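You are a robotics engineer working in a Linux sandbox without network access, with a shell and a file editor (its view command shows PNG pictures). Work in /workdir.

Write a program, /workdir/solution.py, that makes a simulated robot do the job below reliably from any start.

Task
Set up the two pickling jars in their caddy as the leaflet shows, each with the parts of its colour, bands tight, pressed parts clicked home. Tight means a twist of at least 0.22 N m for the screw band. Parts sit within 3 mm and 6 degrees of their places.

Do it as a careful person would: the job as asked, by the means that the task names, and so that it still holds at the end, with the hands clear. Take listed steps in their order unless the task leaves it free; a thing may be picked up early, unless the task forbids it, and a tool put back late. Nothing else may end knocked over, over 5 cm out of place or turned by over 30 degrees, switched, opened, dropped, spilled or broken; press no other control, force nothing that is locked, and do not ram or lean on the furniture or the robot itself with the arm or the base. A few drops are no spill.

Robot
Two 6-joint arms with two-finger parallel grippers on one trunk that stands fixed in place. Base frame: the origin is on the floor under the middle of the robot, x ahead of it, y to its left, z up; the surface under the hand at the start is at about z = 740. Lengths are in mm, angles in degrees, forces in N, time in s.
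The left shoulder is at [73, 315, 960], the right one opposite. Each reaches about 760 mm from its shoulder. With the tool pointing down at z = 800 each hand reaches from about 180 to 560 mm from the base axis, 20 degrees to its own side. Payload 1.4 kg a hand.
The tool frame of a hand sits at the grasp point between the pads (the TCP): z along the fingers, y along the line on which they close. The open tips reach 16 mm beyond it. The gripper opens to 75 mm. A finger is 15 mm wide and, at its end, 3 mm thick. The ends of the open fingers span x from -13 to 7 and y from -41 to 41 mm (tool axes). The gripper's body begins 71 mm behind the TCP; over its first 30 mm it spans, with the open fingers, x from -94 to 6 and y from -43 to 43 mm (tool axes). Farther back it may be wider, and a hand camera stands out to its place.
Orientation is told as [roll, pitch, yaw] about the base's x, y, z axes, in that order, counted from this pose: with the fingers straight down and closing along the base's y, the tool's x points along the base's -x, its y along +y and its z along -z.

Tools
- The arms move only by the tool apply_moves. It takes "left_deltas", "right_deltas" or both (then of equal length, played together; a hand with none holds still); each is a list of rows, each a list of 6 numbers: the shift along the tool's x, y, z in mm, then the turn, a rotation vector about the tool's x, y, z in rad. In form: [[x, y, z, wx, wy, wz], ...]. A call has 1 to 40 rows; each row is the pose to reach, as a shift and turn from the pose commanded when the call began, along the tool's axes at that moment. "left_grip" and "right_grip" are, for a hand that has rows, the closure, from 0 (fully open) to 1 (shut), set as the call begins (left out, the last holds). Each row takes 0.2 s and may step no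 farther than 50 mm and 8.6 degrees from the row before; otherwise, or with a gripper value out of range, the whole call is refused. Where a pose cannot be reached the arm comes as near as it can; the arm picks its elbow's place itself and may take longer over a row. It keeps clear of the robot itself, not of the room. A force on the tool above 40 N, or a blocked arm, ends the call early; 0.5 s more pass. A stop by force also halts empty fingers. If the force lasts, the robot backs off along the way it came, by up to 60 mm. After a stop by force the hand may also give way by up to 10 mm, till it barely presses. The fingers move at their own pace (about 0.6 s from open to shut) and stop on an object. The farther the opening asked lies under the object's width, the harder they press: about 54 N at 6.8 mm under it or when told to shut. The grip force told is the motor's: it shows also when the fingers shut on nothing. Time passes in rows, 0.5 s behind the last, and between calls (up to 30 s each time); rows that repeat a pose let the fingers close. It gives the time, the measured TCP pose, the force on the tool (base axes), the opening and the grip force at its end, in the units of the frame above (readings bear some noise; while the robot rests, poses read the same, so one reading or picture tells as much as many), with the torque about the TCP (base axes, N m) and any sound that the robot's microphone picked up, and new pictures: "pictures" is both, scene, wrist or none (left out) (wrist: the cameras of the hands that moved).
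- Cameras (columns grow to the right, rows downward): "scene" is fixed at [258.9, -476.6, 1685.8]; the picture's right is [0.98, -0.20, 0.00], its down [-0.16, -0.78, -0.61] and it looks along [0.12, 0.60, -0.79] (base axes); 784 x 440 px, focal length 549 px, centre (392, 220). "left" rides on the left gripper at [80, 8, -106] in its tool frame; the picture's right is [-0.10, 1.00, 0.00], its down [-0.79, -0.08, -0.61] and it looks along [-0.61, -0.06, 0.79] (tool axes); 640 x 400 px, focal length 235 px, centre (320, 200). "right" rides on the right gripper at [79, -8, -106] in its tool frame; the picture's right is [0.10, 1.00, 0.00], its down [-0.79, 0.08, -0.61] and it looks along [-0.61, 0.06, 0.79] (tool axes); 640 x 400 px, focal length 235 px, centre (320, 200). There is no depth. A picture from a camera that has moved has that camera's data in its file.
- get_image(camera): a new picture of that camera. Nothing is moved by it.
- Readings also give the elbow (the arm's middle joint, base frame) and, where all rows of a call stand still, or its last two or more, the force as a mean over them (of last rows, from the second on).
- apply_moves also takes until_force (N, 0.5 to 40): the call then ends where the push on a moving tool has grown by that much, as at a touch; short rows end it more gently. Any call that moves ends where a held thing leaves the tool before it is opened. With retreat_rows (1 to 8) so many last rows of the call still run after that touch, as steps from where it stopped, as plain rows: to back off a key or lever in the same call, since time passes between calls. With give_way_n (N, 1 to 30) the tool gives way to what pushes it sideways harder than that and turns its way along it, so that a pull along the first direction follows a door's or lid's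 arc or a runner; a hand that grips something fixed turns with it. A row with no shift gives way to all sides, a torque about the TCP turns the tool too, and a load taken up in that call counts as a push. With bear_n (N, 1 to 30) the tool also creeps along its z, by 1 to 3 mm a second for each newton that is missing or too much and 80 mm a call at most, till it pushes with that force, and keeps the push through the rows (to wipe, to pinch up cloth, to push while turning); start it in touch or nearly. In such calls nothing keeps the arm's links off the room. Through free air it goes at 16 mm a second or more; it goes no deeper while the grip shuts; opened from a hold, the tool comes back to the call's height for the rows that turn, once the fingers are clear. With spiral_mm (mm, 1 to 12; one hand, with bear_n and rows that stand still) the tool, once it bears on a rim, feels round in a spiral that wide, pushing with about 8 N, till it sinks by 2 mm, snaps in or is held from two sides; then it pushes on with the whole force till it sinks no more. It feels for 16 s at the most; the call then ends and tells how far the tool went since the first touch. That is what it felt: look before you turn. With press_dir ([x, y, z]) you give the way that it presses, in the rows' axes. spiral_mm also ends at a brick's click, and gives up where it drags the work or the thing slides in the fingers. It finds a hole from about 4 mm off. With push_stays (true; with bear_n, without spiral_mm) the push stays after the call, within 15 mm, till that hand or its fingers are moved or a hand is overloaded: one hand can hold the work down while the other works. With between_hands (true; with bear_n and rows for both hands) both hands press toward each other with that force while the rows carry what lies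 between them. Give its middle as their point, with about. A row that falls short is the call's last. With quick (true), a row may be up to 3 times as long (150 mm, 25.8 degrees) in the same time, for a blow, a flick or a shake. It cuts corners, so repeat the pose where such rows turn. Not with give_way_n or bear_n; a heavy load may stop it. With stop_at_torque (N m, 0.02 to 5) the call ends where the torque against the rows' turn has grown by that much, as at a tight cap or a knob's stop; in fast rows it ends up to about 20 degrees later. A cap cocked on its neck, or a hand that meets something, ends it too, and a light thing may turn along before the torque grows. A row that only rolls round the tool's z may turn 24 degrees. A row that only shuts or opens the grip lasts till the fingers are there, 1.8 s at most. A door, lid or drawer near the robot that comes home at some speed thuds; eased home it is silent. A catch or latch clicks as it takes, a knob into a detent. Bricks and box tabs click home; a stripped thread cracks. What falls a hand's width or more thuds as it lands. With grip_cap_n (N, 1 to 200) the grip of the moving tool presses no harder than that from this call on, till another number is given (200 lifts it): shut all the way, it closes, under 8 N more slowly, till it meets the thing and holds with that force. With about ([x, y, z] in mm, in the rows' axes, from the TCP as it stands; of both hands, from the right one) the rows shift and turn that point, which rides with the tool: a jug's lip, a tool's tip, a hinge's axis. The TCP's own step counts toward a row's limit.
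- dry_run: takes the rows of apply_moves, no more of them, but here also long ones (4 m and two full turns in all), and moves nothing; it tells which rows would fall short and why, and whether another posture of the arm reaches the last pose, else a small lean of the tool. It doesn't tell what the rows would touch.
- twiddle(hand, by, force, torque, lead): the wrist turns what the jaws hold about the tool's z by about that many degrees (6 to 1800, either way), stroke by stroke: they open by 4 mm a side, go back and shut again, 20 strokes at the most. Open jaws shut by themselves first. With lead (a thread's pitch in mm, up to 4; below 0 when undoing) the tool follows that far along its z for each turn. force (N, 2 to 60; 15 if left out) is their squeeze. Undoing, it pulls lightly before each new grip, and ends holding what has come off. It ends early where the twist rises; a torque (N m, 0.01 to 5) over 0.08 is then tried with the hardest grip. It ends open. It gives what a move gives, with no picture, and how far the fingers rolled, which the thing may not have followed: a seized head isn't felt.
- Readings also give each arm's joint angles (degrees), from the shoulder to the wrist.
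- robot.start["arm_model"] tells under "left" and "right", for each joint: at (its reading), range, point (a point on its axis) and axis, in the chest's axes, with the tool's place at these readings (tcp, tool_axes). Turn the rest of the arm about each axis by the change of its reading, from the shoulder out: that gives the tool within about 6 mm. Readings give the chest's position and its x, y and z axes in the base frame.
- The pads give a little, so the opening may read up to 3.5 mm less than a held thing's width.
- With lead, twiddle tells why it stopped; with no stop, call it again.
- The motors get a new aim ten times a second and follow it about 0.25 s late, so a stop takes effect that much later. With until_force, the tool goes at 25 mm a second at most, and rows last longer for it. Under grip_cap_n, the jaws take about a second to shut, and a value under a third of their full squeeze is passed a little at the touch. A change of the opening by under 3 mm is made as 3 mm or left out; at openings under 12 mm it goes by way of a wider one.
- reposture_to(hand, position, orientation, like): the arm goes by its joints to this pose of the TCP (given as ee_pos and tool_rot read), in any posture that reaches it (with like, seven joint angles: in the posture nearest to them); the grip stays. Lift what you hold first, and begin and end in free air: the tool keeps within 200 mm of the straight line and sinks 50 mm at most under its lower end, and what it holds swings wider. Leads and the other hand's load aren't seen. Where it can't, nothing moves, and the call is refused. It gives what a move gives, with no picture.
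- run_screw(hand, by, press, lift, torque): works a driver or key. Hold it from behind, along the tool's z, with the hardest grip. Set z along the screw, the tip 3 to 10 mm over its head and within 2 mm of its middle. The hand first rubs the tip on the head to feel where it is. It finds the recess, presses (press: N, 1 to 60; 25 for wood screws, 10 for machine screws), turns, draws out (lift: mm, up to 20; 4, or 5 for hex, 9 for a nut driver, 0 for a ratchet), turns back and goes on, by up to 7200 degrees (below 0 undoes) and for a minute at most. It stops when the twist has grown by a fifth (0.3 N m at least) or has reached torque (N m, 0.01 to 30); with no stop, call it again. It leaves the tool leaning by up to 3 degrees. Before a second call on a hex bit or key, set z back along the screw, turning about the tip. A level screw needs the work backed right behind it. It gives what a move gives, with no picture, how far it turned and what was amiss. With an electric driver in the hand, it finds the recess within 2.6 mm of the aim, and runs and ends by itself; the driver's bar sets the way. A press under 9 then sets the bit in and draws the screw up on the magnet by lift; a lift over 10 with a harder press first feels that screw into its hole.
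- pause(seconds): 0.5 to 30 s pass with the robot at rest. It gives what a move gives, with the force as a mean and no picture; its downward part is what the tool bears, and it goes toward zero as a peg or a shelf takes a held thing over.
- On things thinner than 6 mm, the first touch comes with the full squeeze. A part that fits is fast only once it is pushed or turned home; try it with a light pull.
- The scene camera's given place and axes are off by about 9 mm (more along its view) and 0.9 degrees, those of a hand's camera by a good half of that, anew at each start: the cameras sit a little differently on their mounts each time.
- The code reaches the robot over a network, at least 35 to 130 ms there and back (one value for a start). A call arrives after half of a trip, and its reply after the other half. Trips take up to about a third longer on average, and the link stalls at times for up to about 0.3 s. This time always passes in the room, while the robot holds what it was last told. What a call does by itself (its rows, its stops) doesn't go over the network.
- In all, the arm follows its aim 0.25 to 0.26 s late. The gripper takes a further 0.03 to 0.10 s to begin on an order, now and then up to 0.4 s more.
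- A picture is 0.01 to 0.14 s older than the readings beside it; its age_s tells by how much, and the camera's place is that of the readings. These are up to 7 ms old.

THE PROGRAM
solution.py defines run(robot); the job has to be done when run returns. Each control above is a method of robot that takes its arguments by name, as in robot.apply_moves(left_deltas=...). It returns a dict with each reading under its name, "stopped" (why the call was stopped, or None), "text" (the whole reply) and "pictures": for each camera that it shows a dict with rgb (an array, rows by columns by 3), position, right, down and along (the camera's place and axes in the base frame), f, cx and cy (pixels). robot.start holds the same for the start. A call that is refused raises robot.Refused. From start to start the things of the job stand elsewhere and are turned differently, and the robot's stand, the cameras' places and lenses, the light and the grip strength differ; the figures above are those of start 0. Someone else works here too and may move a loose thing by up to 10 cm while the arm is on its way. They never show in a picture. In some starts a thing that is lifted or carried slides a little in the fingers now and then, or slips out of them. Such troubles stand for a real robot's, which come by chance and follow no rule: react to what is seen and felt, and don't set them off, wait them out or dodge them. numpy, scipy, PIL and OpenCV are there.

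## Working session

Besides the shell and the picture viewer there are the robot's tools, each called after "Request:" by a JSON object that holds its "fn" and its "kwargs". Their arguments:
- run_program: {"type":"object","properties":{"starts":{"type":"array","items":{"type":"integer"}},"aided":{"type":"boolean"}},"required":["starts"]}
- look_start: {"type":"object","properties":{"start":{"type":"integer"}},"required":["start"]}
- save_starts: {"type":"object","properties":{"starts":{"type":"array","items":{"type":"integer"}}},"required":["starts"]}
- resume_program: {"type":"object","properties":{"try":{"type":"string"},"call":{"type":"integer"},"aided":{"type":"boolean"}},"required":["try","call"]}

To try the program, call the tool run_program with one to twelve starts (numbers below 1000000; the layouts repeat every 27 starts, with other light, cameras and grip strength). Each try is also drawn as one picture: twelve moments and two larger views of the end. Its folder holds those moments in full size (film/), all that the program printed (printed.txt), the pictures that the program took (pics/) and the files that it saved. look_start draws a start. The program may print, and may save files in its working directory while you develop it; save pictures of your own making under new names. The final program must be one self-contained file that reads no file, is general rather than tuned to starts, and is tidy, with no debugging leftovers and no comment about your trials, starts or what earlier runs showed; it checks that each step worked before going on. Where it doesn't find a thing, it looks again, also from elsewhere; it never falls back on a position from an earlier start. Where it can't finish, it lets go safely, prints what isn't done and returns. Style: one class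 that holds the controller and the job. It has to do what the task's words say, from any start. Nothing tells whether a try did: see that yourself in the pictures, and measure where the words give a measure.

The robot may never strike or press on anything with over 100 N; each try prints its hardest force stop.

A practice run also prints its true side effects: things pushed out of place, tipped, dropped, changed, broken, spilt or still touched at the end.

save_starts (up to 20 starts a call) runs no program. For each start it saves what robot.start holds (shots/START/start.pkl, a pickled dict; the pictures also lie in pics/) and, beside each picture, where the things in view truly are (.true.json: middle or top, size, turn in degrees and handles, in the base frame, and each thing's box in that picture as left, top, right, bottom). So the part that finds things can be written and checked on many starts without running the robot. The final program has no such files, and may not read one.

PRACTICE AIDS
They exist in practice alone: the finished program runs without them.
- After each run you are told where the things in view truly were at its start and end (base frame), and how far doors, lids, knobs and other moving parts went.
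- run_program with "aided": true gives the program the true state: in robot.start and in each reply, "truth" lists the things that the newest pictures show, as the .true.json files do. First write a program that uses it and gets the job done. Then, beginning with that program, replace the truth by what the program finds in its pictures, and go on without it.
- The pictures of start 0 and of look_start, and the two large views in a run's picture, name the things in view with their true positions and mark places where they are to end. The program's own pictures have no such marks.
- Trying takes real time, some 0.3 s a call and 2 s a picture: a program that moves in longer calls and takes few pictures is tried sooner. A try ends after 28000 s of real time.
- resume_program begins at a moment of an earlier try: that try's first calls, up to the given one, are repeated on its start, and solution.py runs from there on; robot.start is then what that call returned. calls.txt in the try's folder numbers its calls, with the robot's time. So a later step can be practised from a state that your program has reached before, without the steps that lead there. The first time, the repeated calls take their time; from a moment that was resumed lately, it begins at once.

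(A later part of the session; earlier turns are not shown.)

```bash
cd /workdir; cat src/f_move.py
```

```text
    # ------------------------------------------------------------ moving

    def take(self, reply):
        """Takes in the readings of a reply."""
        for arm in self.arms:
            q = self.joints_read(arm, reply)
            if abs(q - arm.q).max() > 0.002 or arm is self.active:
                self.assume(arm, q, np.clip(arm.slack + (q - arm.q) / np.radians(0.2), -1, 1))
            arm.present, arm.opening = (arm.q, arm.slack), reply[arm.side + "_gripper_width"]
            arm.force = np.array(reply.get(arm.side + "_mean force", reply[arm.side + "_ft_force"]))
            arm.moment = np.array(reply[arm.side + "_moment"])

    def return_to_present(self):
        """Puts the arms of the model back, after earlier pictures were recalled."""
        for arm in self.arms:
            self.assume(arm, *arm.present)

    def send(self, arm, commands, opening=None, **options):
        """Plays rows of joint commands, in as many calls as they need; gives the last reply."""
        self.active, commands = arm, subdivided(arm.geometry, arm.command, commands)
        if opening is not None:
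            options[arm.side + "_grip"], arm.shut = 1 - opening / OPEN, opening == 0
        for first in range(0, len(commands), 40):
            part = commands[first:first + 40]
            rows = pose_to_step(inverse(tool_at(arm.geometry, arm.command)) @ tool_at(arm.geometry, part))
            reply = self.robot.apply_moves(**{arm.side + "_deltas": rows.tolist()}, **options)
            self.take(reply)
            arm.command = part[-1]
            if arm.held and arm.held.kind in CLICKING and "snap" in reply.get("heard", ""):
                arm.held.fast = True
            if reply["stopped"] or "out of reach" in reply["text"]:
                arm.command, arm.bias = arm.q, np.zeros(6)
                if reply["stopped"] and "stop_at_torque" in options:
                    break
                raise Mishap(reply["stopped"] or "the arm can't get there")
        return reply

    def true_links(self, arm, q):
        errors = (error_terms(arm.geometry, q, arm.load, arm.slack) * arm.errors).sum(-2)
        return self.pose(arm.base) @ frame(-arm.geometry.points[0]) @ links(arm.geometry, q + errors)

    def joints_to(self, arm, T):
        """The joint readings at which the tool truly stands at T."""
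        q = true = joints_for(arm.geometry, frame(arm.geometry.points[0]) @ inverse(self.pose(arm.base)) @ T)
        for _ in range(2):
            q = true - (error_terms(arm.geometry, q, arm.load, arm.slack) * arm.errors).sum(-2)
        return q

    def yielding(self, arm, force, point=None, twist=0.0):
        """How far the command has to lead the joints for the tool to exert a force and a twist about the vertical."""
        poses = self.true_links(arm, arm.q)
        point = poses[6, :3, 3] if point is None else point
        return (torques(poses, point, force) + np.multiply.outer(twist, joint_axes(poses)[:, 2])) / STIFFNESS

    def follow(self, arm, postures, speed, **options):
        """Moves through free air along postures, with the command ahead by what friction and load hold back."""
        path = np.vstack([arm.q, paced(arm.geometry, [arm.q, *postures], speed)])
        lead, commands, run = arm.command - arm.q, [], np.zeros(6)
        for step, q in zip(np.diff(path, axis=0), path[1:]):
            run = np.where(run * step > 0, run, 0) + step
            steady = arm.bias + FRICTION * np.sign(step) - self.yielding(arm, arm.load)
            lead = lead + (steady - lead) * np.minimum(abs(step) / (2 * FRICTION), 1)
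            commands.append(q + lead)
        reply = self.send(arm, commands, **options)
        arm.bias = arm.bias + 0.4 * (abs(run) > 4 * FRICTION) * np.clip(path[-1] - arm.q, -0.02, 0.02)
        return reply

    def shortfall(self, arm, q, T):
        """By how many mm a posture, kept within the joints' limits, misses a pose."""
        tool = self.true_links(arm, np.clip(q, *arm.geometry.limits.T))[..., 6, :, :]
        return length(apply(tool, FINGER) - apply(T, FINGER)).max(-1)

    def glide(self, arm, goal, speed=12, **options):
        """Moves the tool along a straight line."""
        start = self.pose(arm)
        step, shares = pose_to_step(inverse(start) @ goal), np.linspace(0, 1, 7)[1:, None]
        tools = start @ step_to_pose(shares * step)
        postures = self.joints_to(arm, tools)
        if self.shortfall(arm, postures, tools).max() > 6:
            raise Mishap("a pose is out of reach")
        return self.follow(arm, postures, speed, **options)

    def settle(self, arm, goal, sideways, upward, tries=4):
        """Repeats a short move until the held thing's foot, or else the pads, are within these tolerances."""
        point = np.r_[arm.held.local[:3, 3] if arm.held else PAD, 1]
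        for _ in range(tries):
            tool = self.pose(arm)
            miss, turn = (tool - goal) @ point, pose_to_step(inverse(tool) @ goal)[3:]
            if length(miss[:2]) < sideways and abs(miss[2]) < upward and length(turn) < 0.025:
                break
            self.glide(arm, goal)

    def grip(self, arm, opening, force=200):
        """Sets the fingers and waits for them."""
        self.send(arm, [arm.command], opening, grip_cap_n=force)
        for _ in range(4):
            before = arm.opening
            self.send(arm, [arm.command] * 2)
            if abs(arm.opening - before) < 0.5:
                break

    def look(self, arm):
        """Takes a picture with a hand's camera and brings the model up to date."""
        view = self.new_view(arm, self.robot.get_image(camera=arm.side)["pictures"][arm.side])
        if arm.opening > OPEN - 1:
            self.observe(view, arm.fingers)
        self.observe_all(view)
        if sum(thing.size * (1 if thing.seen else -1) for thing in self.things if thing.seen is not None) < 0:
            drift = np.arange(6, 12) + arm.slot.start
            self.covariance[drift, drift] += (8 * JOINT_DOUBT[1]) ** 2
            self.observe_all(view)
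        self.follow_changes(view)
        return view

    def clearance(self, arm, q, balls, ignored=(), touched=(), alone=False):
        """The least gap between the arm and its surroundings, for each posture.

        The fingers alone may come near the things in touched, where None stands for the table.
        """
        poses = self.true_links(arm, q)
        P = np.concatenate([apply(poses[..., 6, :, :], balls[:, :3]), arm_balls(poses)], axis=-2)
        radii = np.r_[balls[:, 3], ARM_RADII]
        fingers = 100 * (np.arange(len(radii)) < 2 * len(FINGER_BALLS))
        things = [thing for thing in self.things if thing not in ignored and thing is not arm.held]
        gaps = [P[..., 2] - TABLE + fingers * (None in touched),
                self.room(P, [thing for thing in things if thing not in touched]),
                self.room(P, [thing for thing in things if thing in touched]) + fingers]
        gaps += [edge[2] + (100 if abs(edge[1]) > 0.7 else 0) - P[..., :2] @ edge[:2]
                 for edge in self.table_edges if edge[0] > -0.7]
        if self.leaflet is not None:
            x, y, z = np.moveaxis(apply(inverse(self.leaflet), P), -1, 0)
            gaps.append(np.max([0.48 * z - 0.88 * x, abs(y) - LEAFLET[0, 1], z - LEAFLET[2, 2], -x], axis=0) - 8)
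        other = self.true_links(self.other(arm), self.other(arm).q)
        centres = np.vstack([apply(other[6], np.array([[-15, 0, -30], [-44, 0, -100], [60, 0, -115]])), arm_balls(other)])
        gaps += [length(P - centre) - radius for centre, radius in zip(centres, (70, 75, 60, 60, 50, 50)) if not alone]
        return np.minimum((np.min(gaps, axis=0) - radii).min(-1), trunk_gap(arm.geometry, q, balls))

    def other(self, arm):
        return self.arms[arm is self.arms[0]]

    def balls(self, arm):
        """Balls that fill the hand and mark the corners of what it holds."""
        load = apply(arm.held.local, corners(arm.held.form)) if arm.held else np.zeros((0, 3))
        return np.vstack([hand_balls(arm.opening), np.pad(load, ((0, 0), (0, 1)))])

    def withdraw(self, arm):
        """Takes the hand straight up, or back where it can't rise, until it is clear of everything."""
        for _ in range(4):
            tool, balls = self.pose(arm), self.balls(arm)
            now, steps = self.clearance(arm, arm.q, balls), np.arange(6, 127, 6.0)
            ways = UP - np.multiply.outer([0, 0.5, 1.5, 9], tool[:3, 2])
            goals = frame((ways / length(ways)[:, None])[:, None] * steps[:, None]) @ tool
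            q = self.joints_to(arm, goals)
            gaps = self.clearance(arm, q, balls)
            rank = np.arange(len(ways))[:, None]
            fine = ((gaps > now - 1.5) | (rank == 0)) & (self.shortfall(arm, q, goals) < 3)
            worth = np.where(np.logical_and.accumulate(fine, axis=1), np.minimum(gaps, 15) - steps / 30 - rank, -np.inf)
            if now > 10 or worth.max() < now + 1:
                break
            self.glide(arm, goals.reshape(-1, 4, 4)[worth.argmax()])

    def route(self, arm, goal):
        """The shortest clear path to a posture, by way of raised and drawn back postures at both ends."""
        balls = self.balls(arm)
        ends = np.array([arm.q, goal])
        tools, gaps = self.true_links(arm, ends)[:, 6], self.clearance(arm, ends, balls)
        tips = tools[:, :3, 3]

        def spare(start, end):
            q = np.linspace(start, end, int(abs(end - start).sum() / 0.04) + 3)
            away = length(self.true_links(arm, q)[:, None, 6, :3, 3] - tips)
            return (self.clearance(arm, q, balls) - np.minimum((gaps - 2 + 0.2 * away).min(1), 22)).min()

        vias = []
        for end, tool in zip(ends, tools):
            inward = (arm.geometry.points[0] - tool[:3, 3]) * [1, 1, 0]
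            inward /= length(inward)
            across = np.cross(inward, UP)
            shifts = list(product(range(0, 241, 30), range(0, 241, 40), (0, -0.25)))
            postures = self.joints_to(arm, np.array([
                frame(tool[:3, 3] + up * UP + back * inward, Rotation.from_rotvec(swing * across).as_matrix() @ tool[:3, :3])
                for up, back, swing in shifts]))
            postures[0] = end
            vias.append([Record(q=q, cost=up + 0.8 * back - 300 * swing, end=end, spare=None)
                         for q, (up, back, swing) in zip(postures, shifts)
                         if joint_margin(arm.geometry, q) > 0.05 or up == back == swing == 0])
        tested = 0
        for a, b in sorted(product(*vias), key=lambda pair: pair[0].cost + pair[1].cost + 60 * length(pair[0].q - pair[1].q)):
            for via in (a, b):
                via.spare = spare(via.end, via.q) if via.spare is None else via.spare
            if min(a.spare, b.spare) > 0:
                if spare(a.q, b.q) > 0:
                    return [a.q, b.q, goal]
                tested += 1
                if tested > 1500:
                    break
        raise Mishap("no clear path")

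    def travel(self, arm, goal):
        """Takes the tool to a pose along a clear path, once the other arm is out of the way."""
        if self.other(arm).out:
            self.park(self.other(arm))
        arm.out, arm.goal, self.active = True, self.joints_to(arm, goal), arm
        self.withdraw(arm)
        self.follow(arm, self.route(arm, arm.goal), 25 if arm.held else 40)

    def park(self, arm):
        pitch = np.radians(lean(self.pose(arm))) if arm.held and arm.held.kind == "jar" else 0.0
        goal = hand_pose((235, 400 * arm.outward, 985), 0.5 * arm.outward, pitch)
        self.withdraw(arm)
        self.follow(arm, self.route(arm, self.joints_to(arm, goal)), 40)
        arm.out = False
```

```bash
cd /workdir; cat src/h_work.py
```

```text
    # ------------------------------------------------------------ taking

    def hold(self, arm, thing):
        """Makes a thing ride with the tool in the model, with its axis midway between the pads."""
        local, rates = self.relative(arm, thing)
        rows = rates @ self.covariance
        self.covariance[thing.slot], self.covariance[:, thing.slot] = rows, rows.T
        to_thing, skew = adjoint(inverse(local) @ frame(PAD)), abs(np.degrees(local[1, 2]))
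        self.covariance[thing.slot, thing.slot] = rows @ rates.T + to_thing @ doubt((0.4, 2, 0.4), (2 + skew, 1, 1)) @ to_thing.T
        thing.parent, thing.local, thing.snags, arm.held = arm, local, 0, thing
        thing.loose = to_thing @ doubt((3, 0, 3), (skew / 2, 5, 0)) @ to_thing.T
        sideways = local[1, :3]
        points = np.array([[0, 0, apply(inverse(local), PAD[None])[0, 2] + z] for z in (-18, 18)])
        rates = np.c_[[sideways] * 2, np.cross(points, sideways)] / 0.25
        self.correct(arm, thing, Record(A=local, H=rates.T @ rates, b=-rates.T @ apply(local, points)[:, 1] / 0.25))

    def sight(self, arm, thing):
        """Takes a picture that must not belie a thing's place."""
        if not self.confirm(self.look(arm), thing):
            raise Mishap("it isn't seen where it was")

    def close_on(self, arm, thing, grasp):
        """Brings the pads to their place on a part, and shuts them."""
        self.settle(arm, self.pose(thing) @ grasp, 1.0, 0.9)
        self.grip(arm, 0, PARTS[thing.kind].squeeze)
        if not -8 < arm.opening - thing.width < 3:
            thing.misses += 1
            raise Mishap("the fingers missed it")
        self.hold(arm, thing)

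    def pick(self, arm, thing, grasp):
        """Comes down on a part from above and grips it."""
        planned, opening = self.pose(thing) @ grasp, min(thing.width + (10 if thing.parent else 16), OPEN)
        self.send(arm, [arm.command] * 2, opening)
        self.travel(arm, raised(planned, 35))
        self.sight(arm, thing)
        tool = self.pose(thing) @ grasp
        q = self.joints_to(arm, raised(tool, np.array([0, 15, 30])))
        gap = self.clearance(arm, q, hand_balls(opening), [thing], [None] + ancestors(thing.parent)).min()
        if gap < 1 or length(pose_to_step(inverse(planned) @ tool) / [15, 15, 15, 0.3, 0.3, 0.3]) > 1:
            raise Mishap("things stand otherwise than planned")
        self.settle(arm, raised(tool, 30), 3, 10)
        self.glide(arm, raised(tool, 5))
        self.sight(arm, thing)
        self.close_on(arm, thing, grasp)

    def drag(self, thing):
        """Draws a part that no grasp reaches nearer, with the shut fingertips bearing on it."""
        leg = self.plan_drag(thing)
        if np.isinf(leg.cost):
            raise DeadEnd("it is out of reach")
        arm, planned = leg.arm, self.pose(thing) @ leg.touch
        self.grip(arm, 0)
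        self.travel(arm, raised(planned, 35))
        self.sight(arm, thing)
        if length((self.pose(thing) @ leg.touch - planned)[:3, 3]) > 15:
            raise Mishap("things stand otherwise than planned")
        self.settle(arm, raised(self.pose(thing) @ leg.touch, 14), 2, 3)
        self.sight(arm, thing)
        self.settle(arm, self.pose(thing) @ leg.touch, 2.5, 2.5, 2)
        arm.load = (0.5 if thing.kind == "band" else 1.5) * UP
        self.send(arm, np.linspace(arm.command, arm.q + arm.bias - self.yielding(arm, arm.load), 4)[1:])
        self.glide(arm, frame(leg.shift) @ self.pose(arm), 6)
        arm.load = np.zeros(3)
        self.relax(arm)
        self.put_on_table(thing, frame(0.9 * leg.shift) @ self.pose(thing), 6, 5)
        self.glide(arm, raised(self.pose(arm), 35))
        self.grip(arm, 30)
        self.sight(arm, thing)

    def lift(self, arm, rise):
        arm.load = -PARTS[arm.held.kind].weight * UP
        self.glide(arm, raised(self.pose(arm), rise))
        self.sight(arm, arm.held)

    # ------------------------------------------------------------ placing

    def seat_of(self, thing):
        """The thing that a part belongs on, and its pose there."""
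        part = PARTS[thing.kind]
        support = next(t for t in self.things if t.kind == part.on and (t is self.caddy or t.jar == thing.jar))
        return support, frame((POCKETS[thing.jar] if thing.kind == "jar" else 0, 0, part.height))

    def offset(self, thing):
        """A part's pose, counted from its seat."""
        support, seat = self.seat_of(thing)
        return inverse(self.pose(support) @ seat) @ self.pose(thing)

    def seated(self, thing):
        """Whether a part is in its seat, though perhaps not yet pressed or screwed home."""
        T, part = self.offset(thing), PARTS[thing.kind]
        aside = length(apply(T, thing.form.middle[None])[0, :2])
        if thing.kind in FASTENED:
            return thing.fast or aside < 6.5 and -5 < T[2, 3] < part.stays and tilt(T) < 11
        return (aside < (2.8 if part.push else 2.3) and -4 < T[2, 3] < (part.stays if thing.parent in self.arms else 2.8)
                and tilt(T) < 5.5 and not (thing.form.turns and T[0, 0] < np.cos(0.1)))

    def aim(self, arm, seat, planned):
        """The tool's pose that brings the held thing to a seat; a round thing is turned as planned."""
        local = arm.held.local
        if not arm.held.form.turns:
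            R = (inverse(seat) @ planned @ local)[:3, :3]
            seat = seat @ standing(np.arctan2(R[1, 0] - R[0, 1], R[0, 0] + R[1, 1]))
        return seat @ inverse(local)

    def pushing(self, arm, force, twist=0.0):
        """The command that presses the held thing down where it is."""
        middle = apply(self.pose(arm.held), arm.held.form.middle[None])[0]
        return arm.q + arm.bias + self.yielding(arm, -force * UP, middle, twist)

    def relax(self, arm):
        """Takes the command back to where the arm is, so that it presses on nothing."""
        self.send(arm, np.linspace(arm.command, arm.q + arm.bias, 4)[1:])

    def jostle(self, thing):
        """Takes into the model that work on a part may have shifted its jar in the pocket, and the caddy."""
        for other in ancestors(self.seat_of(thing)[0]):
            shift, turn = {"jar": (0.4, 0.8), "caddy": (0.3, 0.1)}.get(other.kind, (0, 0))
            self.covariance[other.slot, other.slot] += doubt((shift, shift, 0), (0, 0, turn))

    def bear(self, arm, force):
        """Lets the held thing sink under a light push."""
        goal = self.pushing(arm, force)
        self.send(arm, [*np.linspace(arm.command, goal, 4)[1:], goal, goal])
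        self.relax(arm)

    def let_go(self, arm, spare):
        thing, arm.held, arm.load = arm.held, None, np.zeros(3)
        self.grip(arm, min(thing.width + spare, OPEN))

    def set_down(self, arm, spot, planned):
        """Sets the held part on a free spot of the table."""
        thing = arm.held
        self.travel(arm, raised(self.aim(arm, spot, planned), 25))
        self.confirm(self.look(arm), thing)
        self.settle(arm, raised(self.aim(arm, spot, planned), 6), 3, 3)
        self.settle(arm, raised(self.aim(arm, spot, planned), -0.5), 3, 1.5, 2)
        self.bear(arm, 1)
        self.put_on_table(thing, frame((self.pose(thing) - spot)[:3, 3] * [1, 1, 0]) @ spot, 2, 5)
        thing.upset = abs(tilt(spot) - PARTS[thing.kind].tilts[0]) > 1
        self.let_go(arm, 16)
        self.withdraw(arm)
        if thing.upset:
            self.lose(thing)
        else:
            self.sight(arm, thing)

    def insert(self, arm, planned):
        """Lines the held part up over the mouth of its seat and lowers it in."""
        thing, part = arm.held, PARTS[arm.held.kind]
        support, seat = self.seat_of(thing)

        def over(height):
            return self.aim(arm, self.pose(support) @ seat @ frame(height * UP), planned)

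        def line_up(height):
            for _ in range(4):
                self.settle(arm, over(height), 0.7, 1.5)
                self.sight(arm, thing)
                if length(self.offset(thing)[:2, 3]) < 0.9:
                    break

        def sink(height):
            self.glide(arm, over(height), 5)
            for force in (3, 6):
                if self.offset(thing)[2, 3] > height + 3:
                    self.bear(arm, force)
                    self.jostle(thing)
            return self.offset(thing)[2, 3] < height + 3

        before = self.pose(support)[:3, 3]
        self.travel(arm, over(part.depth + 18))
        view = self.look(arm)
        if not self.confirm(view, self.caddy) or length(self.pose(support)[:3, 3] - before) > 15:
            raise Mishap("its seat isn't where it was")
        if not self.confirm(view, thing):
            raise Mishap("it isn't seen between the fingers")
        for _ in range(4):
            self.settle(arm, over(part.depth + 9), 2, 4)
            line_up(part.depth + 3.5)
            steps = np.linspace(max(part.depth - 8, part.rest), part.rest, 1 + int(part.depth - part.rest) // 10)
            if all(sink(height) for height in steps):
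                if part.push:
                    self.bear(arm, part.push)
                elif thing.kind not in FASTENED:
                    line_up(part.rest)
                return
        raise Mishap("it doesn't go in")

    def leave(self, arm):
        """Lets go of a part in its seat, and looks how it sits."""
        thing = arm.held
        (support, seat), T = self.seat_of(thing), self.offset(thing)
        height = min(T[2, 3], PARTS["band"].rest) if thing.kind == "band" and not thing.fast else 0
        self.attach(thing, support, seat @ frame([*np.clip(T[:2, 3], -1, 1), height], spin(2, heading(T[:3, 0]))),
                    doubt((1, 1, 1.5), (1.5, 1.5, 2 * bool(thing.form.turns))), doubt((3, 3, 5), (5, 5, 0)))
        thing.upset = False
        self.jostle(thing)
        self.let_go(arm, 10)
        self.withdraw(arm)
        self.confirm(self.look(arm), thing)
        thing.misses = int(not thing.seen)

    def pin(self, thing):
        """Takes into the model that a part which is home has only a little play."""
        support, seat = self.seat_of(thing)
        play = 2.0 if thing.kind in ("weight", "bell") else 0.7 if thing.kind == "jar" else 0.4
        H = np.linalg.inv(doubt((play, play, 0.3), (0.4, 0.4, 1.5 if thing.form.turns else 1e3)))
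        home = seat if thing.form.turns else seat @ standing(heading(self.offset(thing)[:3, 0]))
        self.correct(support, thing, Record(A=home, H=H, b=np.zeros(6)))
        thing.loose, thing.done = doubt((1, 1, 0), (0, 0, 2)) * (thing.kind == "jar"), True

    # ------------------------------------------------------------ fastening

    def press(self, arm):
        """Presses on the held part, harder each time, until it clicks."""
        self.grip(arm, 0, 45)
        for force in (12, 17, 22, 26, 30):
            ramp_up = np.linspace(arm.q + arm.bias, self.pushing(arm, force), 6)
            self.send(arm, [*ramp_up[1:], *ramp_up[[-1, -1]], *ramp_up[-2::-2], ramp_up[0]])
            if arm.held.fast:
                break
        self.relax(arm)

    def swing(self, arm, band, sense):
        """The postures of a turn about a band's axis, as far as the way is clear."""
        support, seat = self.seat_of(band)
        axis = self.pose(support) @ seat
        tools = axis @ standing(sense * np.radians(np.arange(2.5, 101, 2.5))) @ inverse(axis) @ self.pose(arm)
        q = self.joints_to(arm, tools)
        gap = self.clearance(arm, q, hand_balls(OPEN), [band], ancestors(support))
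        spare = np.min([joint_margin(arm.geometry, q) - 0.08, (gap - 6) / 200, 0.8 - abs(q[:, 4]), 1.8 - abs(q[:, 5])], axis=0)
        return q[np.logical_and.accumulate((spare > 0) | (np.diff(spare, append=-9) > 0.001) & (gap > 2))]

    def tight(self, arm):
        """Twists the held band with a bounded torque, and tells whether it stands up to that."""
        for turn in range(10):
            goal = self.pushing(arm, 3, -TIGHT - 0.2)
            self.send(arm, [(arm.command + goal) / 2, goal, goal, goal])
            twist = arm.moment[2]
            if twist > TIGHT or turn > 2 and twist < 0.15:
                break
        self.relax(arm)
        return twist > TIGHT

    def tighten(self, arm):
        """Screws the held band down, stroke by stroke."""
        band = arm.held
        support, seat = self.seat_of(band)
        for _ in range(20):
            q = self.swing(arm, band, -1)
            if len(q) > 2:
                lead = self.pushing(arm, 3) - arm.q + FRICTION * np.clip(np.diff(q, axis=0, prepend=[arm.q]) / 0.004, -1, 1)
                self.send(arm, np.linspace(arm.command, arm.q + lead[0], 3)[1:])
                if self.send(arm, q + lead, stop_at_torque=0.15)["stopped"] or arm.moment[2] > 0.15:
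                    band.fast = self.tight(arm)
                    if band.fast:
                        return
                    continue
                self.relax(arm)
            pitch, height = np.radians(lean(inverse(band.local))), self.offset(band)[2, 3]
            self.attach(band, support, seat @ frame(height * UP), doubt((0.4, 0.4, 1.5), (1, 1, 0)), doubt((2, 2, 3), 2))
            self.jostle(band)
            self.let_go(arm, OPEN)
            q = self.swing(arm, band, 1)
            if len(q) < 6:
                raise Mishap("there is no room to turn it")
            self.follow(arm, q[::-4][::-1], 20)
            self.sight(arm, band)
            tool = inverse(self.pose(band)) @ self.pose(arm)
            self.close_on(arm, band, hand_pose(pad_height(band, pitch) * UP, heading(tool[:3, 1]) - np.pi / 2, pitch))
        raise Mishap("it doesn't get tight")
```

```bash
cd /workdir; cat src/g_plan.py src/i_job.py
```

```text
    # ------------------------------------------------------------ planning

    @contextmanager
    def foreseen(self, thing):
        """Shows the model as it will be at a part's turn, with the earlier parts in their seats."""
        earlier = [(t, t.parent, t.local) for t in self.order[:self.order.index(thing)] if not t.done]
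        for other, *_ in earlier:
            other.parent, other.local = self.seat_of(other)
        try:
            yield
        finally:
            for other, parent, local in earlier:
                other.parent, other.local = parent, local

    def grasp_kinds(self, thing):
        """The tool's poses in a part's frame at which the pads hold it, and the leeway of their lean."""
        part = PARTS[thing.kind]
        sideways = thing.upset or part.tilts[0] > 0 and thing.parent is not self.seat_of(thing)[0]
        pitches = np.radians(np.arange(*(-180, 180) if thing.righting else (-130, 131) if sideways else (-60, 21), 5))
        yaws = np.radians(np.arange(0, 360, 15 if thing.form.turns else 360))
        kinds = hand_pose(pad_height(thing, pitches)[:, None] * UP, yaws[:, None], pitches)
        return kinds.reshape(-1, 4, 4), 45 if sideways else part.leeway

    def grasps(self, thing, pose, kinds, support, leeway, awkward=False):
        """For each arm and each kind of grasp of a part at a pose: its cost, and the tool's best pose for it.

        Awkward grasps are searched more finely, and may have one finger lower than the other.
        """
        part, on_end = PARTS[thing.kind], abs(pose[2, 2]) > 0.97
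        yaws = np.radians(np.arange(0, 360, 360 if thing.form.turns else 180 if not on_end else 5 if awkward else 15))
        most = awkward * (part.roll if on_end else 30)
        yaws, rolls = np.array(list(product(yaws, np.radians(np.arange(-most, most + 1, 10 if on_end else 5))))).T[:, :, None]
        tools = raised(rolled(pose @ standing(yaws) @ kinds, rolls), 7 * abs(rolls) * (not on_end))
        balls = hand_balls(min(thing.width + (10 if support else 16), OPEN))
        rise = part.depth - part.rest + 15 if support else 35
        middle = apply(pose, thing.form.middle[None])
        others = [t for t in self.things if t is not thing and t not in ancestors(support)]
        possible = (tools[..., 2, 2] < 0.1) & ((apply(tools, balls[:, :3])[..., 2] - balls[:, 3]).min(-1) > TABLE - 0.5)
        cost = np.full((2,) + possible.shape, np.inf)
        for arm, row in zip(self.arms, cost):
            fits = possible & (joint_margin(arm.geometry, joints_for(arm.geometry, tools)) > -0.05)
            q = self.joints_to(arm, raised(tools[fits], np.array([[0], [rise / 2], [rise]])))
            margin = np.degrees(joint_margin(arm.geometry, q).min(0))
            fits[fits], q, margin = margin > 8, q[:, margin > 8], margin[margin > 8]
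            if fits.any():
                gap = self.clearance(arm, q, balls, [thing], [None] + ancestors(support), alone=True).min(0)
                rays = (apply(tools[fits], arm.camera.local[None, :3, 3]) - middle) * np.linspace(0.15, 0.7, 7)[:, None]
                row[fits] = np.where(gap > 3, 0, np.inf) + (
                    8 * ramp(gap, 20, 0) ** 2 + 6 * ramp(margin, 30, 6) ** 2 + ((lean(tools[fits]) - part.lean) / leeway) ** 2
                    + (q[0, :, 5] / 1.6) ** 2 + (q[0, :, 4] / 0.6) ** 2 + 3 * ramp(self.room(middle + rays, others).min(1), 6, 0)
                    + sum(3 * np.exp(-(length(q[2] - goal) / 0.4) ** 2) for goal in arm.shunned))
        cost += (rolls / 0.2) ** 2
        if thing.kind == "band" and support:
            cost += sum(np.minimum(np.roll(cost, step, axis=1), 20) for step in (-2, -1, 1, 2)) / 8
        return Record(cost=cost.min(1).ravel(), tools=tools[cost.argmin(1), np.arange(len(kinds))].reshape(-1, 4, 4))

    def free_spots(self, thing):
        """Poses on the table, well apart, at which a part could be set down; a fallen one may be let go askew."""
        form, tilts = thing.form, PARTS[thing.kind].tilts
        cells = MAP[::2, ::2].reshape(-1, 3)
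        cells = cells[(self.on_table(cells) > 55) & (cells[:, 0] > 230) & (cells[:, 0] < 560) & (abs(cells[:, 1]) < 560)]
        room = self.room(cells + 8 * UP, [t for t in self.things if t is not thing], 120.0) - form.bound
        spots = []
        for cell, free in sorted(zip(cells, room), key=lambda pair: -min(pair[1], 45) + abs(pair[0][0] - 380) / 20):
            if free > 12 - form.height / 4 and all(length(cell - spot) > 70 for spot in spots):
                spots.append(cell)
        if thing.upset:
            spots = sorted(spots[:12], key=lambda spot: length(spot - self.middle(thing)))[:5]
            steady = np.degrees(np.arctan2(form.hull[0].r[0], form.height / 2))
            tilts = [t for t in tilts if t < 180] + [share * steady for share in (0.3, 0.6) if tilts[0] == 0]
        yaws = heading(self.pose(self.caddy)[:3, 0]) + np.radians(np.arange(0, 360, 30))
        return [frame(spot) @ stand for spot in spots for t in tilts[:None if thing.upset else 1]
                for stand in resting(thing.kind, t, yaws[:None if t or form.turns else 1])]

    def plan(self, thing, away=False):
        """The next leg of a part's way: to its seat, or to a spot on the table, for a new grasp or to put it away."""
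        part, pose, (support, seat) = PARTS[thing.kind], self.pose(thing), self.seat_of(thing)
        held = thing.parent in self.arms
        if not held:
            thing.righting = thing.upset and (tilt(pose) > 100 or 2 * thing.form.radius > part.width + 1)
            thing.width = 2 * thing.form.radius if thing.righting else part.width
        fresh, leeway = self.grasp_kinds(thing)

        def options(kinds, spots):
            return [self.grasps(thing, self.pose(support) @ seat, kinds, support, leeway)] + [
                self.grasps(thing, spot, kinds, None, leeway) for spot in spots]

        def onward(spots):
            if thing.upset:
                return [RELAY * (1 + tilt(spot) / 30) for spot in spots]
            with self.foreseen(thing):
                costs = np.array([end.cost for end in options(fresh, spots)])
            legs = np.array([(costs + row).min(1) for row in costs]) + RELAY
            best = np.minimum(legs[0], (legs[1:] + legs[0, 1:, None]).min(0, initial=np.inf))
            return list(np.minimum(best[1:], HOPELESS if away else np.inf))

        if held:
            kinds = inverse(thing.local)[None]
            kinds = kinds if thing.form.turns else standing(np.pi / 2 - heading(kinds[0, :3, 1])) @ kinds
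            start = Record(cost=np.array([0 if arm.held is thing else np.inf for arm in self.arms]), tools=[pose] * 2)
        else:
            kinds, start = fresh, self.grasps(thing, pose, fresh, thing.parent, leeway)
            if start.cost.min() > RELAY and thing.parent is None:
                start = self.grasps(thing, pose, fresh, None, leeway, awkward=True)
        ends, spots, rest = options(kinds, []), [], [np.inf if away or thing.righting else 0]
        reached = np.isfinite(start.cost).any()
        if reached and (start.cost + ends[0].cost).min() + rest[0] > RELAY + 2 and (away or not self.seated(thing)):
            spots = self.free_spots(thing)
            ends, rest = options(kinds, spots), rest + onward(spots)
        total = np.array([start.cost + end.cost + more for end, more in zip(ends, rest)])
        index, way = np.unravel_index(total.argmin(), total.shape)
        return Record(arm=self.arms[2 * way // total.shape[1]], grasp=inverse(pose) @ start.tools[way], reached=reached,
                      spot=spots[index - 1] if index else None, tool=ends[index].tools[way], cost=total[index, way])

    def plan_drag(self, thing):
        """How the shut fingers, hooked over a part's far rim or into a band, can draw it to where it can be gripped."""
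        pose, (kinds, leeway) = self.pose(thing), self.grasp_kinds(thing)
        body, others = apply(pose, corners(thing.form)), [t for t in self.things if t is not thing]
        foot = self.middle(thing) * [1, 1, 0]
        yaws, pitches, rolls = np.radians(list(product((-20, 0, 20), range(-65, -19, 5), range(-105, 106, 15)))).T
        best = Record(cost=np.inf)
        for arm, aside, far in product(self.arms, np.radians(range(-45, 46, 15)), (30, 45, 60)):
            way = heading(foot - arm.geometry.points[0]) + aside
            ahead = spin(2, way)[:, 0]
            rim = body[(body @ (ahead + 2 * UP)).argmax()]
            rim = foot + rim[2] * UP + ahead * (-thing.form.solids[-1].r[-1] if thing.kind == "band" else (rim - foot) @ ahead)
            slopes = frame(rim, spin(2, way + yaws) @ spin(1, pitches) @ DOWN)
            tools, shift = slopes @ frame(HOOK, spin(2, rolls)) @ frame(-TIP), -far * ahead
            q = self.joints_to(arm, frame([30 * UP, 0 * UP, shift / 2, shift, shift + 30 * UP])[:, None] @ tools)
            margin = np.degrees(joint_margin(arm.geometry, q).min(0))
            fits = margin > 6
            if fits.any() and self.room(body + np.linspace(0.2, 1, 5)[:, None, None] * shift, others).min() > 6:
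                gap = self.clearance(arm, q[:, fits], hand_balls(0), [thing], [None], alone=True).min(0)
                cost = (np.where(gap > 4, 8 * ramp(gap, 20, 0) ** 2, np.inf) + 6 * ramp(margin[fits], 30, 6) ** 2
                        + (6 * pitches ** 2 + 3 * np.cos(rolls) ** 2 + 12 * yaws ** 2)[fits] + far / 20 + 2 * aside ** 2
                        + min(self.grasps(thing, frame(shift) @ pose, kinds, None, leeway).cost.min(), HOPELESS))
                if cost.min() < best.cost:
                    best = Record(cost=cost.min(), arm=arm, shift=shift, touch=inverse(pose) @ tools[fits][cost.argmin()])
        return best

    def barred(self, thing):
        """Whether a part had better be fetched now, because it will be hard to get at when its turn comes."""
        with self.foreseen(thing):
            later = self.plan(thing)
        return not later.reached or later.cost > 2 * RELAY + 2 and min(later.cost - 2, HOPELESS) > self.plan(thing, True).cost

    def inspect(self, point, eyes, appeal=None):
        """Looks at a point with a free hand, from a place that appeals and is apart from the earlier ones in eyes."""
        choices = []
        for arm in self.arms:
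            yaws, pitches, ranges = np.array(list(product(range(-75, 76, 25), range(-45, 16, 15), (200, 240, 300, 400)))).T
            R = spin(2, heading(point - arm.geometry.points[0]) + np.radians(yaws)) @ spin(1, np.radians(pitches)) @ DOWN
            places = point - ranges[:, None] * (R @ [-0.3, 0, 0.95])
            tools = frame(places, R) @ frame(-arm.camera.local[:3, 3])
            q = self.joints_to(arm, tools)
            fits = (joint_margin(arm.geometry, q) > 0.15) & (self.clearance(arm, q, hand_balls(OPEN), alone=True) > 35)
            blind = self.room(point + (places - point)[:, None] * np.linspace(0.25, 0.7, 7)[:, None], self.things).min(1) < 3
            choices += [(min([200, *(length(eye - other) for other in eyes)]) / 150 - far / 400 + 0.2 * (arm is self.active)
                         + (appeal(eye) if appeal else 2 * (eye - point)[2] / far) - hid, arm, tool, eye)
                        for tool, eye, far, hid in zip(tools[fits], places[fits], ranges[fits], blind[fits]) if not arm.held]
        if not choices:
            return self.look(self.active)
        _, arm, tool, eye = max(choices, key=lambda choice: choice[0])
        eyes.append(eye)
        self.travel(arm, tool)
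        return self.look(arm)

    # ------------------------------------------------------------ the steps

    def peek(self, arm, x, y, z, yaw, pitch):
        """A picture from a pose that is given for the left arm and mirrored for the right one."""
        self.travel(arm, hand_pose((x, y * arm.outward, z), np.radians(yaw) * arm.outward, np.radians(pitch)))
        return self.new_view(arm, self.robot.get_image(camera=arm.side)["pictures"][arm.side])

    def survey(self):
        """Looks over the table with both hands and builds the model."""
        for arm in self.arms:
            self.park(arm)
        views = []
        for shift in (0, 45):
            views += [self.peek(arm, x, y + shift, z + shift / 2, *rest) for arm in self.arms for x, y, z, *rest in INNER_VIEWS]
            self.map_table(views)
            self.return_to_present()
            for arm in self.arms[::-1]:
                end = (arm.outward * MAP[self.on_table(MAP) > 0][:, 1]).max() if len(self.table_edges) else 0
                views += [self.peek(arm, x, np.clip(end - 130, 300, y) - shift, *rest) for x, y, *rest in OUTER_VIEWS]
            self.make_sense(views)
            self.return_to_present()
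            if self.caddy.known:
                return self.seek(self.caddy)

    def search(self, thing, everywhere):
        """Looks for a missing thing where it was last, and then, if asked, all over the table."""
        cells = MAP[20:51:30, 10::22].reshape(-1, 3)
        cells = sorted(cells[self.on_table(cells) > 0], key=lambda cell: -cell[1] * self.active.outward)
        last = [thing.local[:3, 3]] * 3 if thing.local[2, 3] else []
        eyes = []
        for point in last + cells * (everywhere or not last):
            if not thing.known:
                self.inspect(point, eyes)
        thing.sought = True

    def find_label(self, jar):
        """Looks at a jar's doubtful faces until it is clear which one bears the label."""
        def appeal(eye):
            way = apply(inverse(self.pose(jar)), eye[None])[0] - LABEL[2] * UP
            facing = spin(2, np.arange(4) * np.pi / 2) @ [0, -1, 0] @ way / length(way)
            return 3 * (ramp(facing, 0.25, 0.55) * ramp(jar.faces, -1.5, 0)).sum()

        eyes = []
        while not self.face_label(jar) and len(eyes) < 3 and jar.known:
            self.inspect(self.pose(jar)[:3, 3] + LABEL[2] * UP, eyes, appeal)

    def identify(self, thing):
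        """Finds out from two close pictures how a fallen part lies."""
        eyes = []
        views = [self.inspect(self.middle(thing), eyes) for _ in range(2)]
        poses = frame([*self.middle(thing)[:2], TABLE]) @ stances(thing.kind, True)
        scores = np.zeros(len(poses))
        for view in views:
            self.recall(view)
            for i, pose in enumerate(poses):
                self.put_on_table(thing, pose, 3, 8)
                A, rates = self.relative(view.arm.camera, thing)
                fitted = fit(view, thing.form, thing.shade, A, A, rates @ self.covariance @ rates.T,
                             lambda points, A: self.visible(view, thing, points, A))
                scores[i] += fitted.merit if fitted else 0
        self.put_on_table(thing, poses[scores.argmax()], 3, 8)
        thing.upset = abs(tilt(thing.local) - PARTS[thing.kind].tilts[0]) > 1
        for view in views:
            self.recall(view)
            self.observe(view, thing)
        self.return_to_present()

    def seek(self, thing):
        """Makes sure of the places of the caddy and of a part, and looks briefly for whatever else is missing."""
        needed = [self.caddy] + ancestors(thing)
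        for other in (self.caddy, thing):
            eyes = []
            for _ in range(3):
                if other.known and other.misses and other.parent not in self.arms:
                    self.confirm(self.inspect(self.middle(other), eyes), other)
        for lost in self.missing():
            if lost in needed or not lost.sought:
                self.search(lost, lost in needed)
        if thing.known and thing.upset and thing.parent is None:
            self.identify(thing)
        if thing.kind == "jar" and thing.parent is None:
            self.find_label(thing)
        if not thing.known or not self.caddy.known:
            raise DeadEnd("it can't be found")

    def advance(self, thing, away=False):
        """Takes a part one leg further on its way, and fastens it once it is in its seat."""
        part = PARTS[thing.kind]
        if thing.fast:
            return self.leave(thing.parent) if thing.parent in self.arms else self.pin(thing)
        self.seek(thing)
        arm, seated = thing.parent, self.seated(thing)
        if arm not in self.arms:
            if seated and thing.kind not in FASTENED:
                return self.pin(thing)
            leg, rise = self.plan(thing, away), part.depth - part.rest + 15 if thing.parent else 35
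            if not leg.reached and thing.parent is None:
                return self.drag(thing)
            if np.isinf(leg.cost):
                raise DeadEnd("there is no way to take it there")
            arm = leg.arm
            self.pick(arm, thing, leg.grasp)
            if not seated:
                self.lift(arm, rise)
        if not seated:
            if thing.kind == "jar":
                self.face_label(thing)
            leg = self.plan(thing, away or thing.snags > 1)
            if np.isinf(leg.cost):
                raise Mishap("it can't be taken on with this grasp")
            if leg.spot is not None:
                return self.set_down(arm, leg.spot, leg.tool)
            self.insert(arm, leg.tool)
        if thing.kind in FASTENED and not thing.fast and abs(lean(self.pose(arm))) < 63:
            (self.tighten if thing.kind == "band" else self.press)(arm)
        if thing.kind in FASTENED and not self.seated(thing):
            raise Mishap("it doesn't go home")
        self.leave(arm)

    def recover(self):
        """After a mishap: finds out what the hand holds, leaves it if it stands firm, and takes the hand clear."""
        arm, thing = self.active, self.active.held
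        arm.load = arm.load * bool(thing)
        self.relax(arm)
        if thing:
            thing.snags += 1
            self.grip(arm, 0, PARTS[thing.kind].squeeze)
            gone, T = arm.opening < thing.width - 9, self.offset(thing)
            if self.seated(thing) or gone and length(T[:2, 3]) < 15 and tilt(T) < 15:
                self.leave(arm)
            elif gone:
                self.lose(thing)
                self.let_go(arm, 10)
                if thing is self.tamper and length(thing.local[:2, 3] - self.holder.local[:2, 3]) < 20:
                    self.stand_tamper()
                    thing.misses = 1
        elif arm.shut:
            self.grip(arm, min(arm.opening + 10, OPEN))
        self.withdraw(arm)

    def persist(self, label, action, finished, attempts):
        """Repeats an action until it is finished, and recovers from each mishap on the way."""
        for arm in self.arms:
            arm.shunned = []
        for _ in range(attempts):
            if finished():
                break
            try:
                action()
            except DeadEnd as mishap:
                print(f"{label}: {mishap}")
                break
            except (Mishap, self.robot.Refused) as mishap:
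                print(f"{label}: {mishap}")
                self.active.shunned.append(self.active.goal)
                for _ in range(3):
                    with suppress(Mishap, self.robot.Refused):
                        self.recover()
                        break

    def put_away(self, thing):
        leg = self.plan(thing, away=True)
        if np.isinf(leg.cost):
            raise DeadEnd("there is no place to put it down")
        self.set_down(thing.parent, leg.spot, leg.tool)

    def handle(self, thing, early=False):
        """Works on a part until it is home or, if early, until it lies within easy reach; ends with empty hands."""
        def finished():
            return not (thing.parent in self.arms or thing.known and self.barred(thing)) if early else thing.done

        self.persist(title(thing), lambda: self.advance(thing, early), finished, 6 if early else 16)
        self.persist(title(thing), lambda: self.put_away(thing), lambda: thing.parent not in self.arms, 4)

    def steps(self):
        """The parts in the leaflet's order, step by step, those of the farther jar first."""
        pockets = {colour: apply(self.pose(self.caddy), np.array([[x, 0, 0]]))[0] for colour, x in POCKETS.items()}
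        for kind in STACK:
            pair = [thing for thing in self.things if thing.kind == kind]
            if kind in PLAIN:
                pair.sort(key=lambda thing: thing.local[1, 3])
                for thing, colour in zip(pair, sorted(COLOURS, key=lambda colour: pockets[colour][1])):
                    thing.jar = colour
            yield sorted(pair, key=lambda thing: -pockets[thing.jar][0])
        yield [self.tamper]

    def work(self):
        self.persist("survey", self.survey, lambda: self.caddy.known, 3)
        steps = list(self.steps()) if self.caddy.known else []
        self.order = sum(steps, [])
        for thing in self.order[:1:-1]:
            self.handle(thing, early=True)
        for step in steps:
            for thing in step * 2:
                if not any(arm.held for arm in self.arms):
                    self.handle(thing)
            if not all(thing.done for thing in step):
                break
        for arm in self.arms:
            self.persist("withdrawing", lambda: self.park(arm), lambda: not arm.out, 4)
        left = [title(thing) for thing in self.things if thing.kind in PARTS and not thing.done]
        print("Not done: " + ", ".join(left) if left else "Both jars are set up.")


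def run(robot):
    Pickler(robot).work()
```

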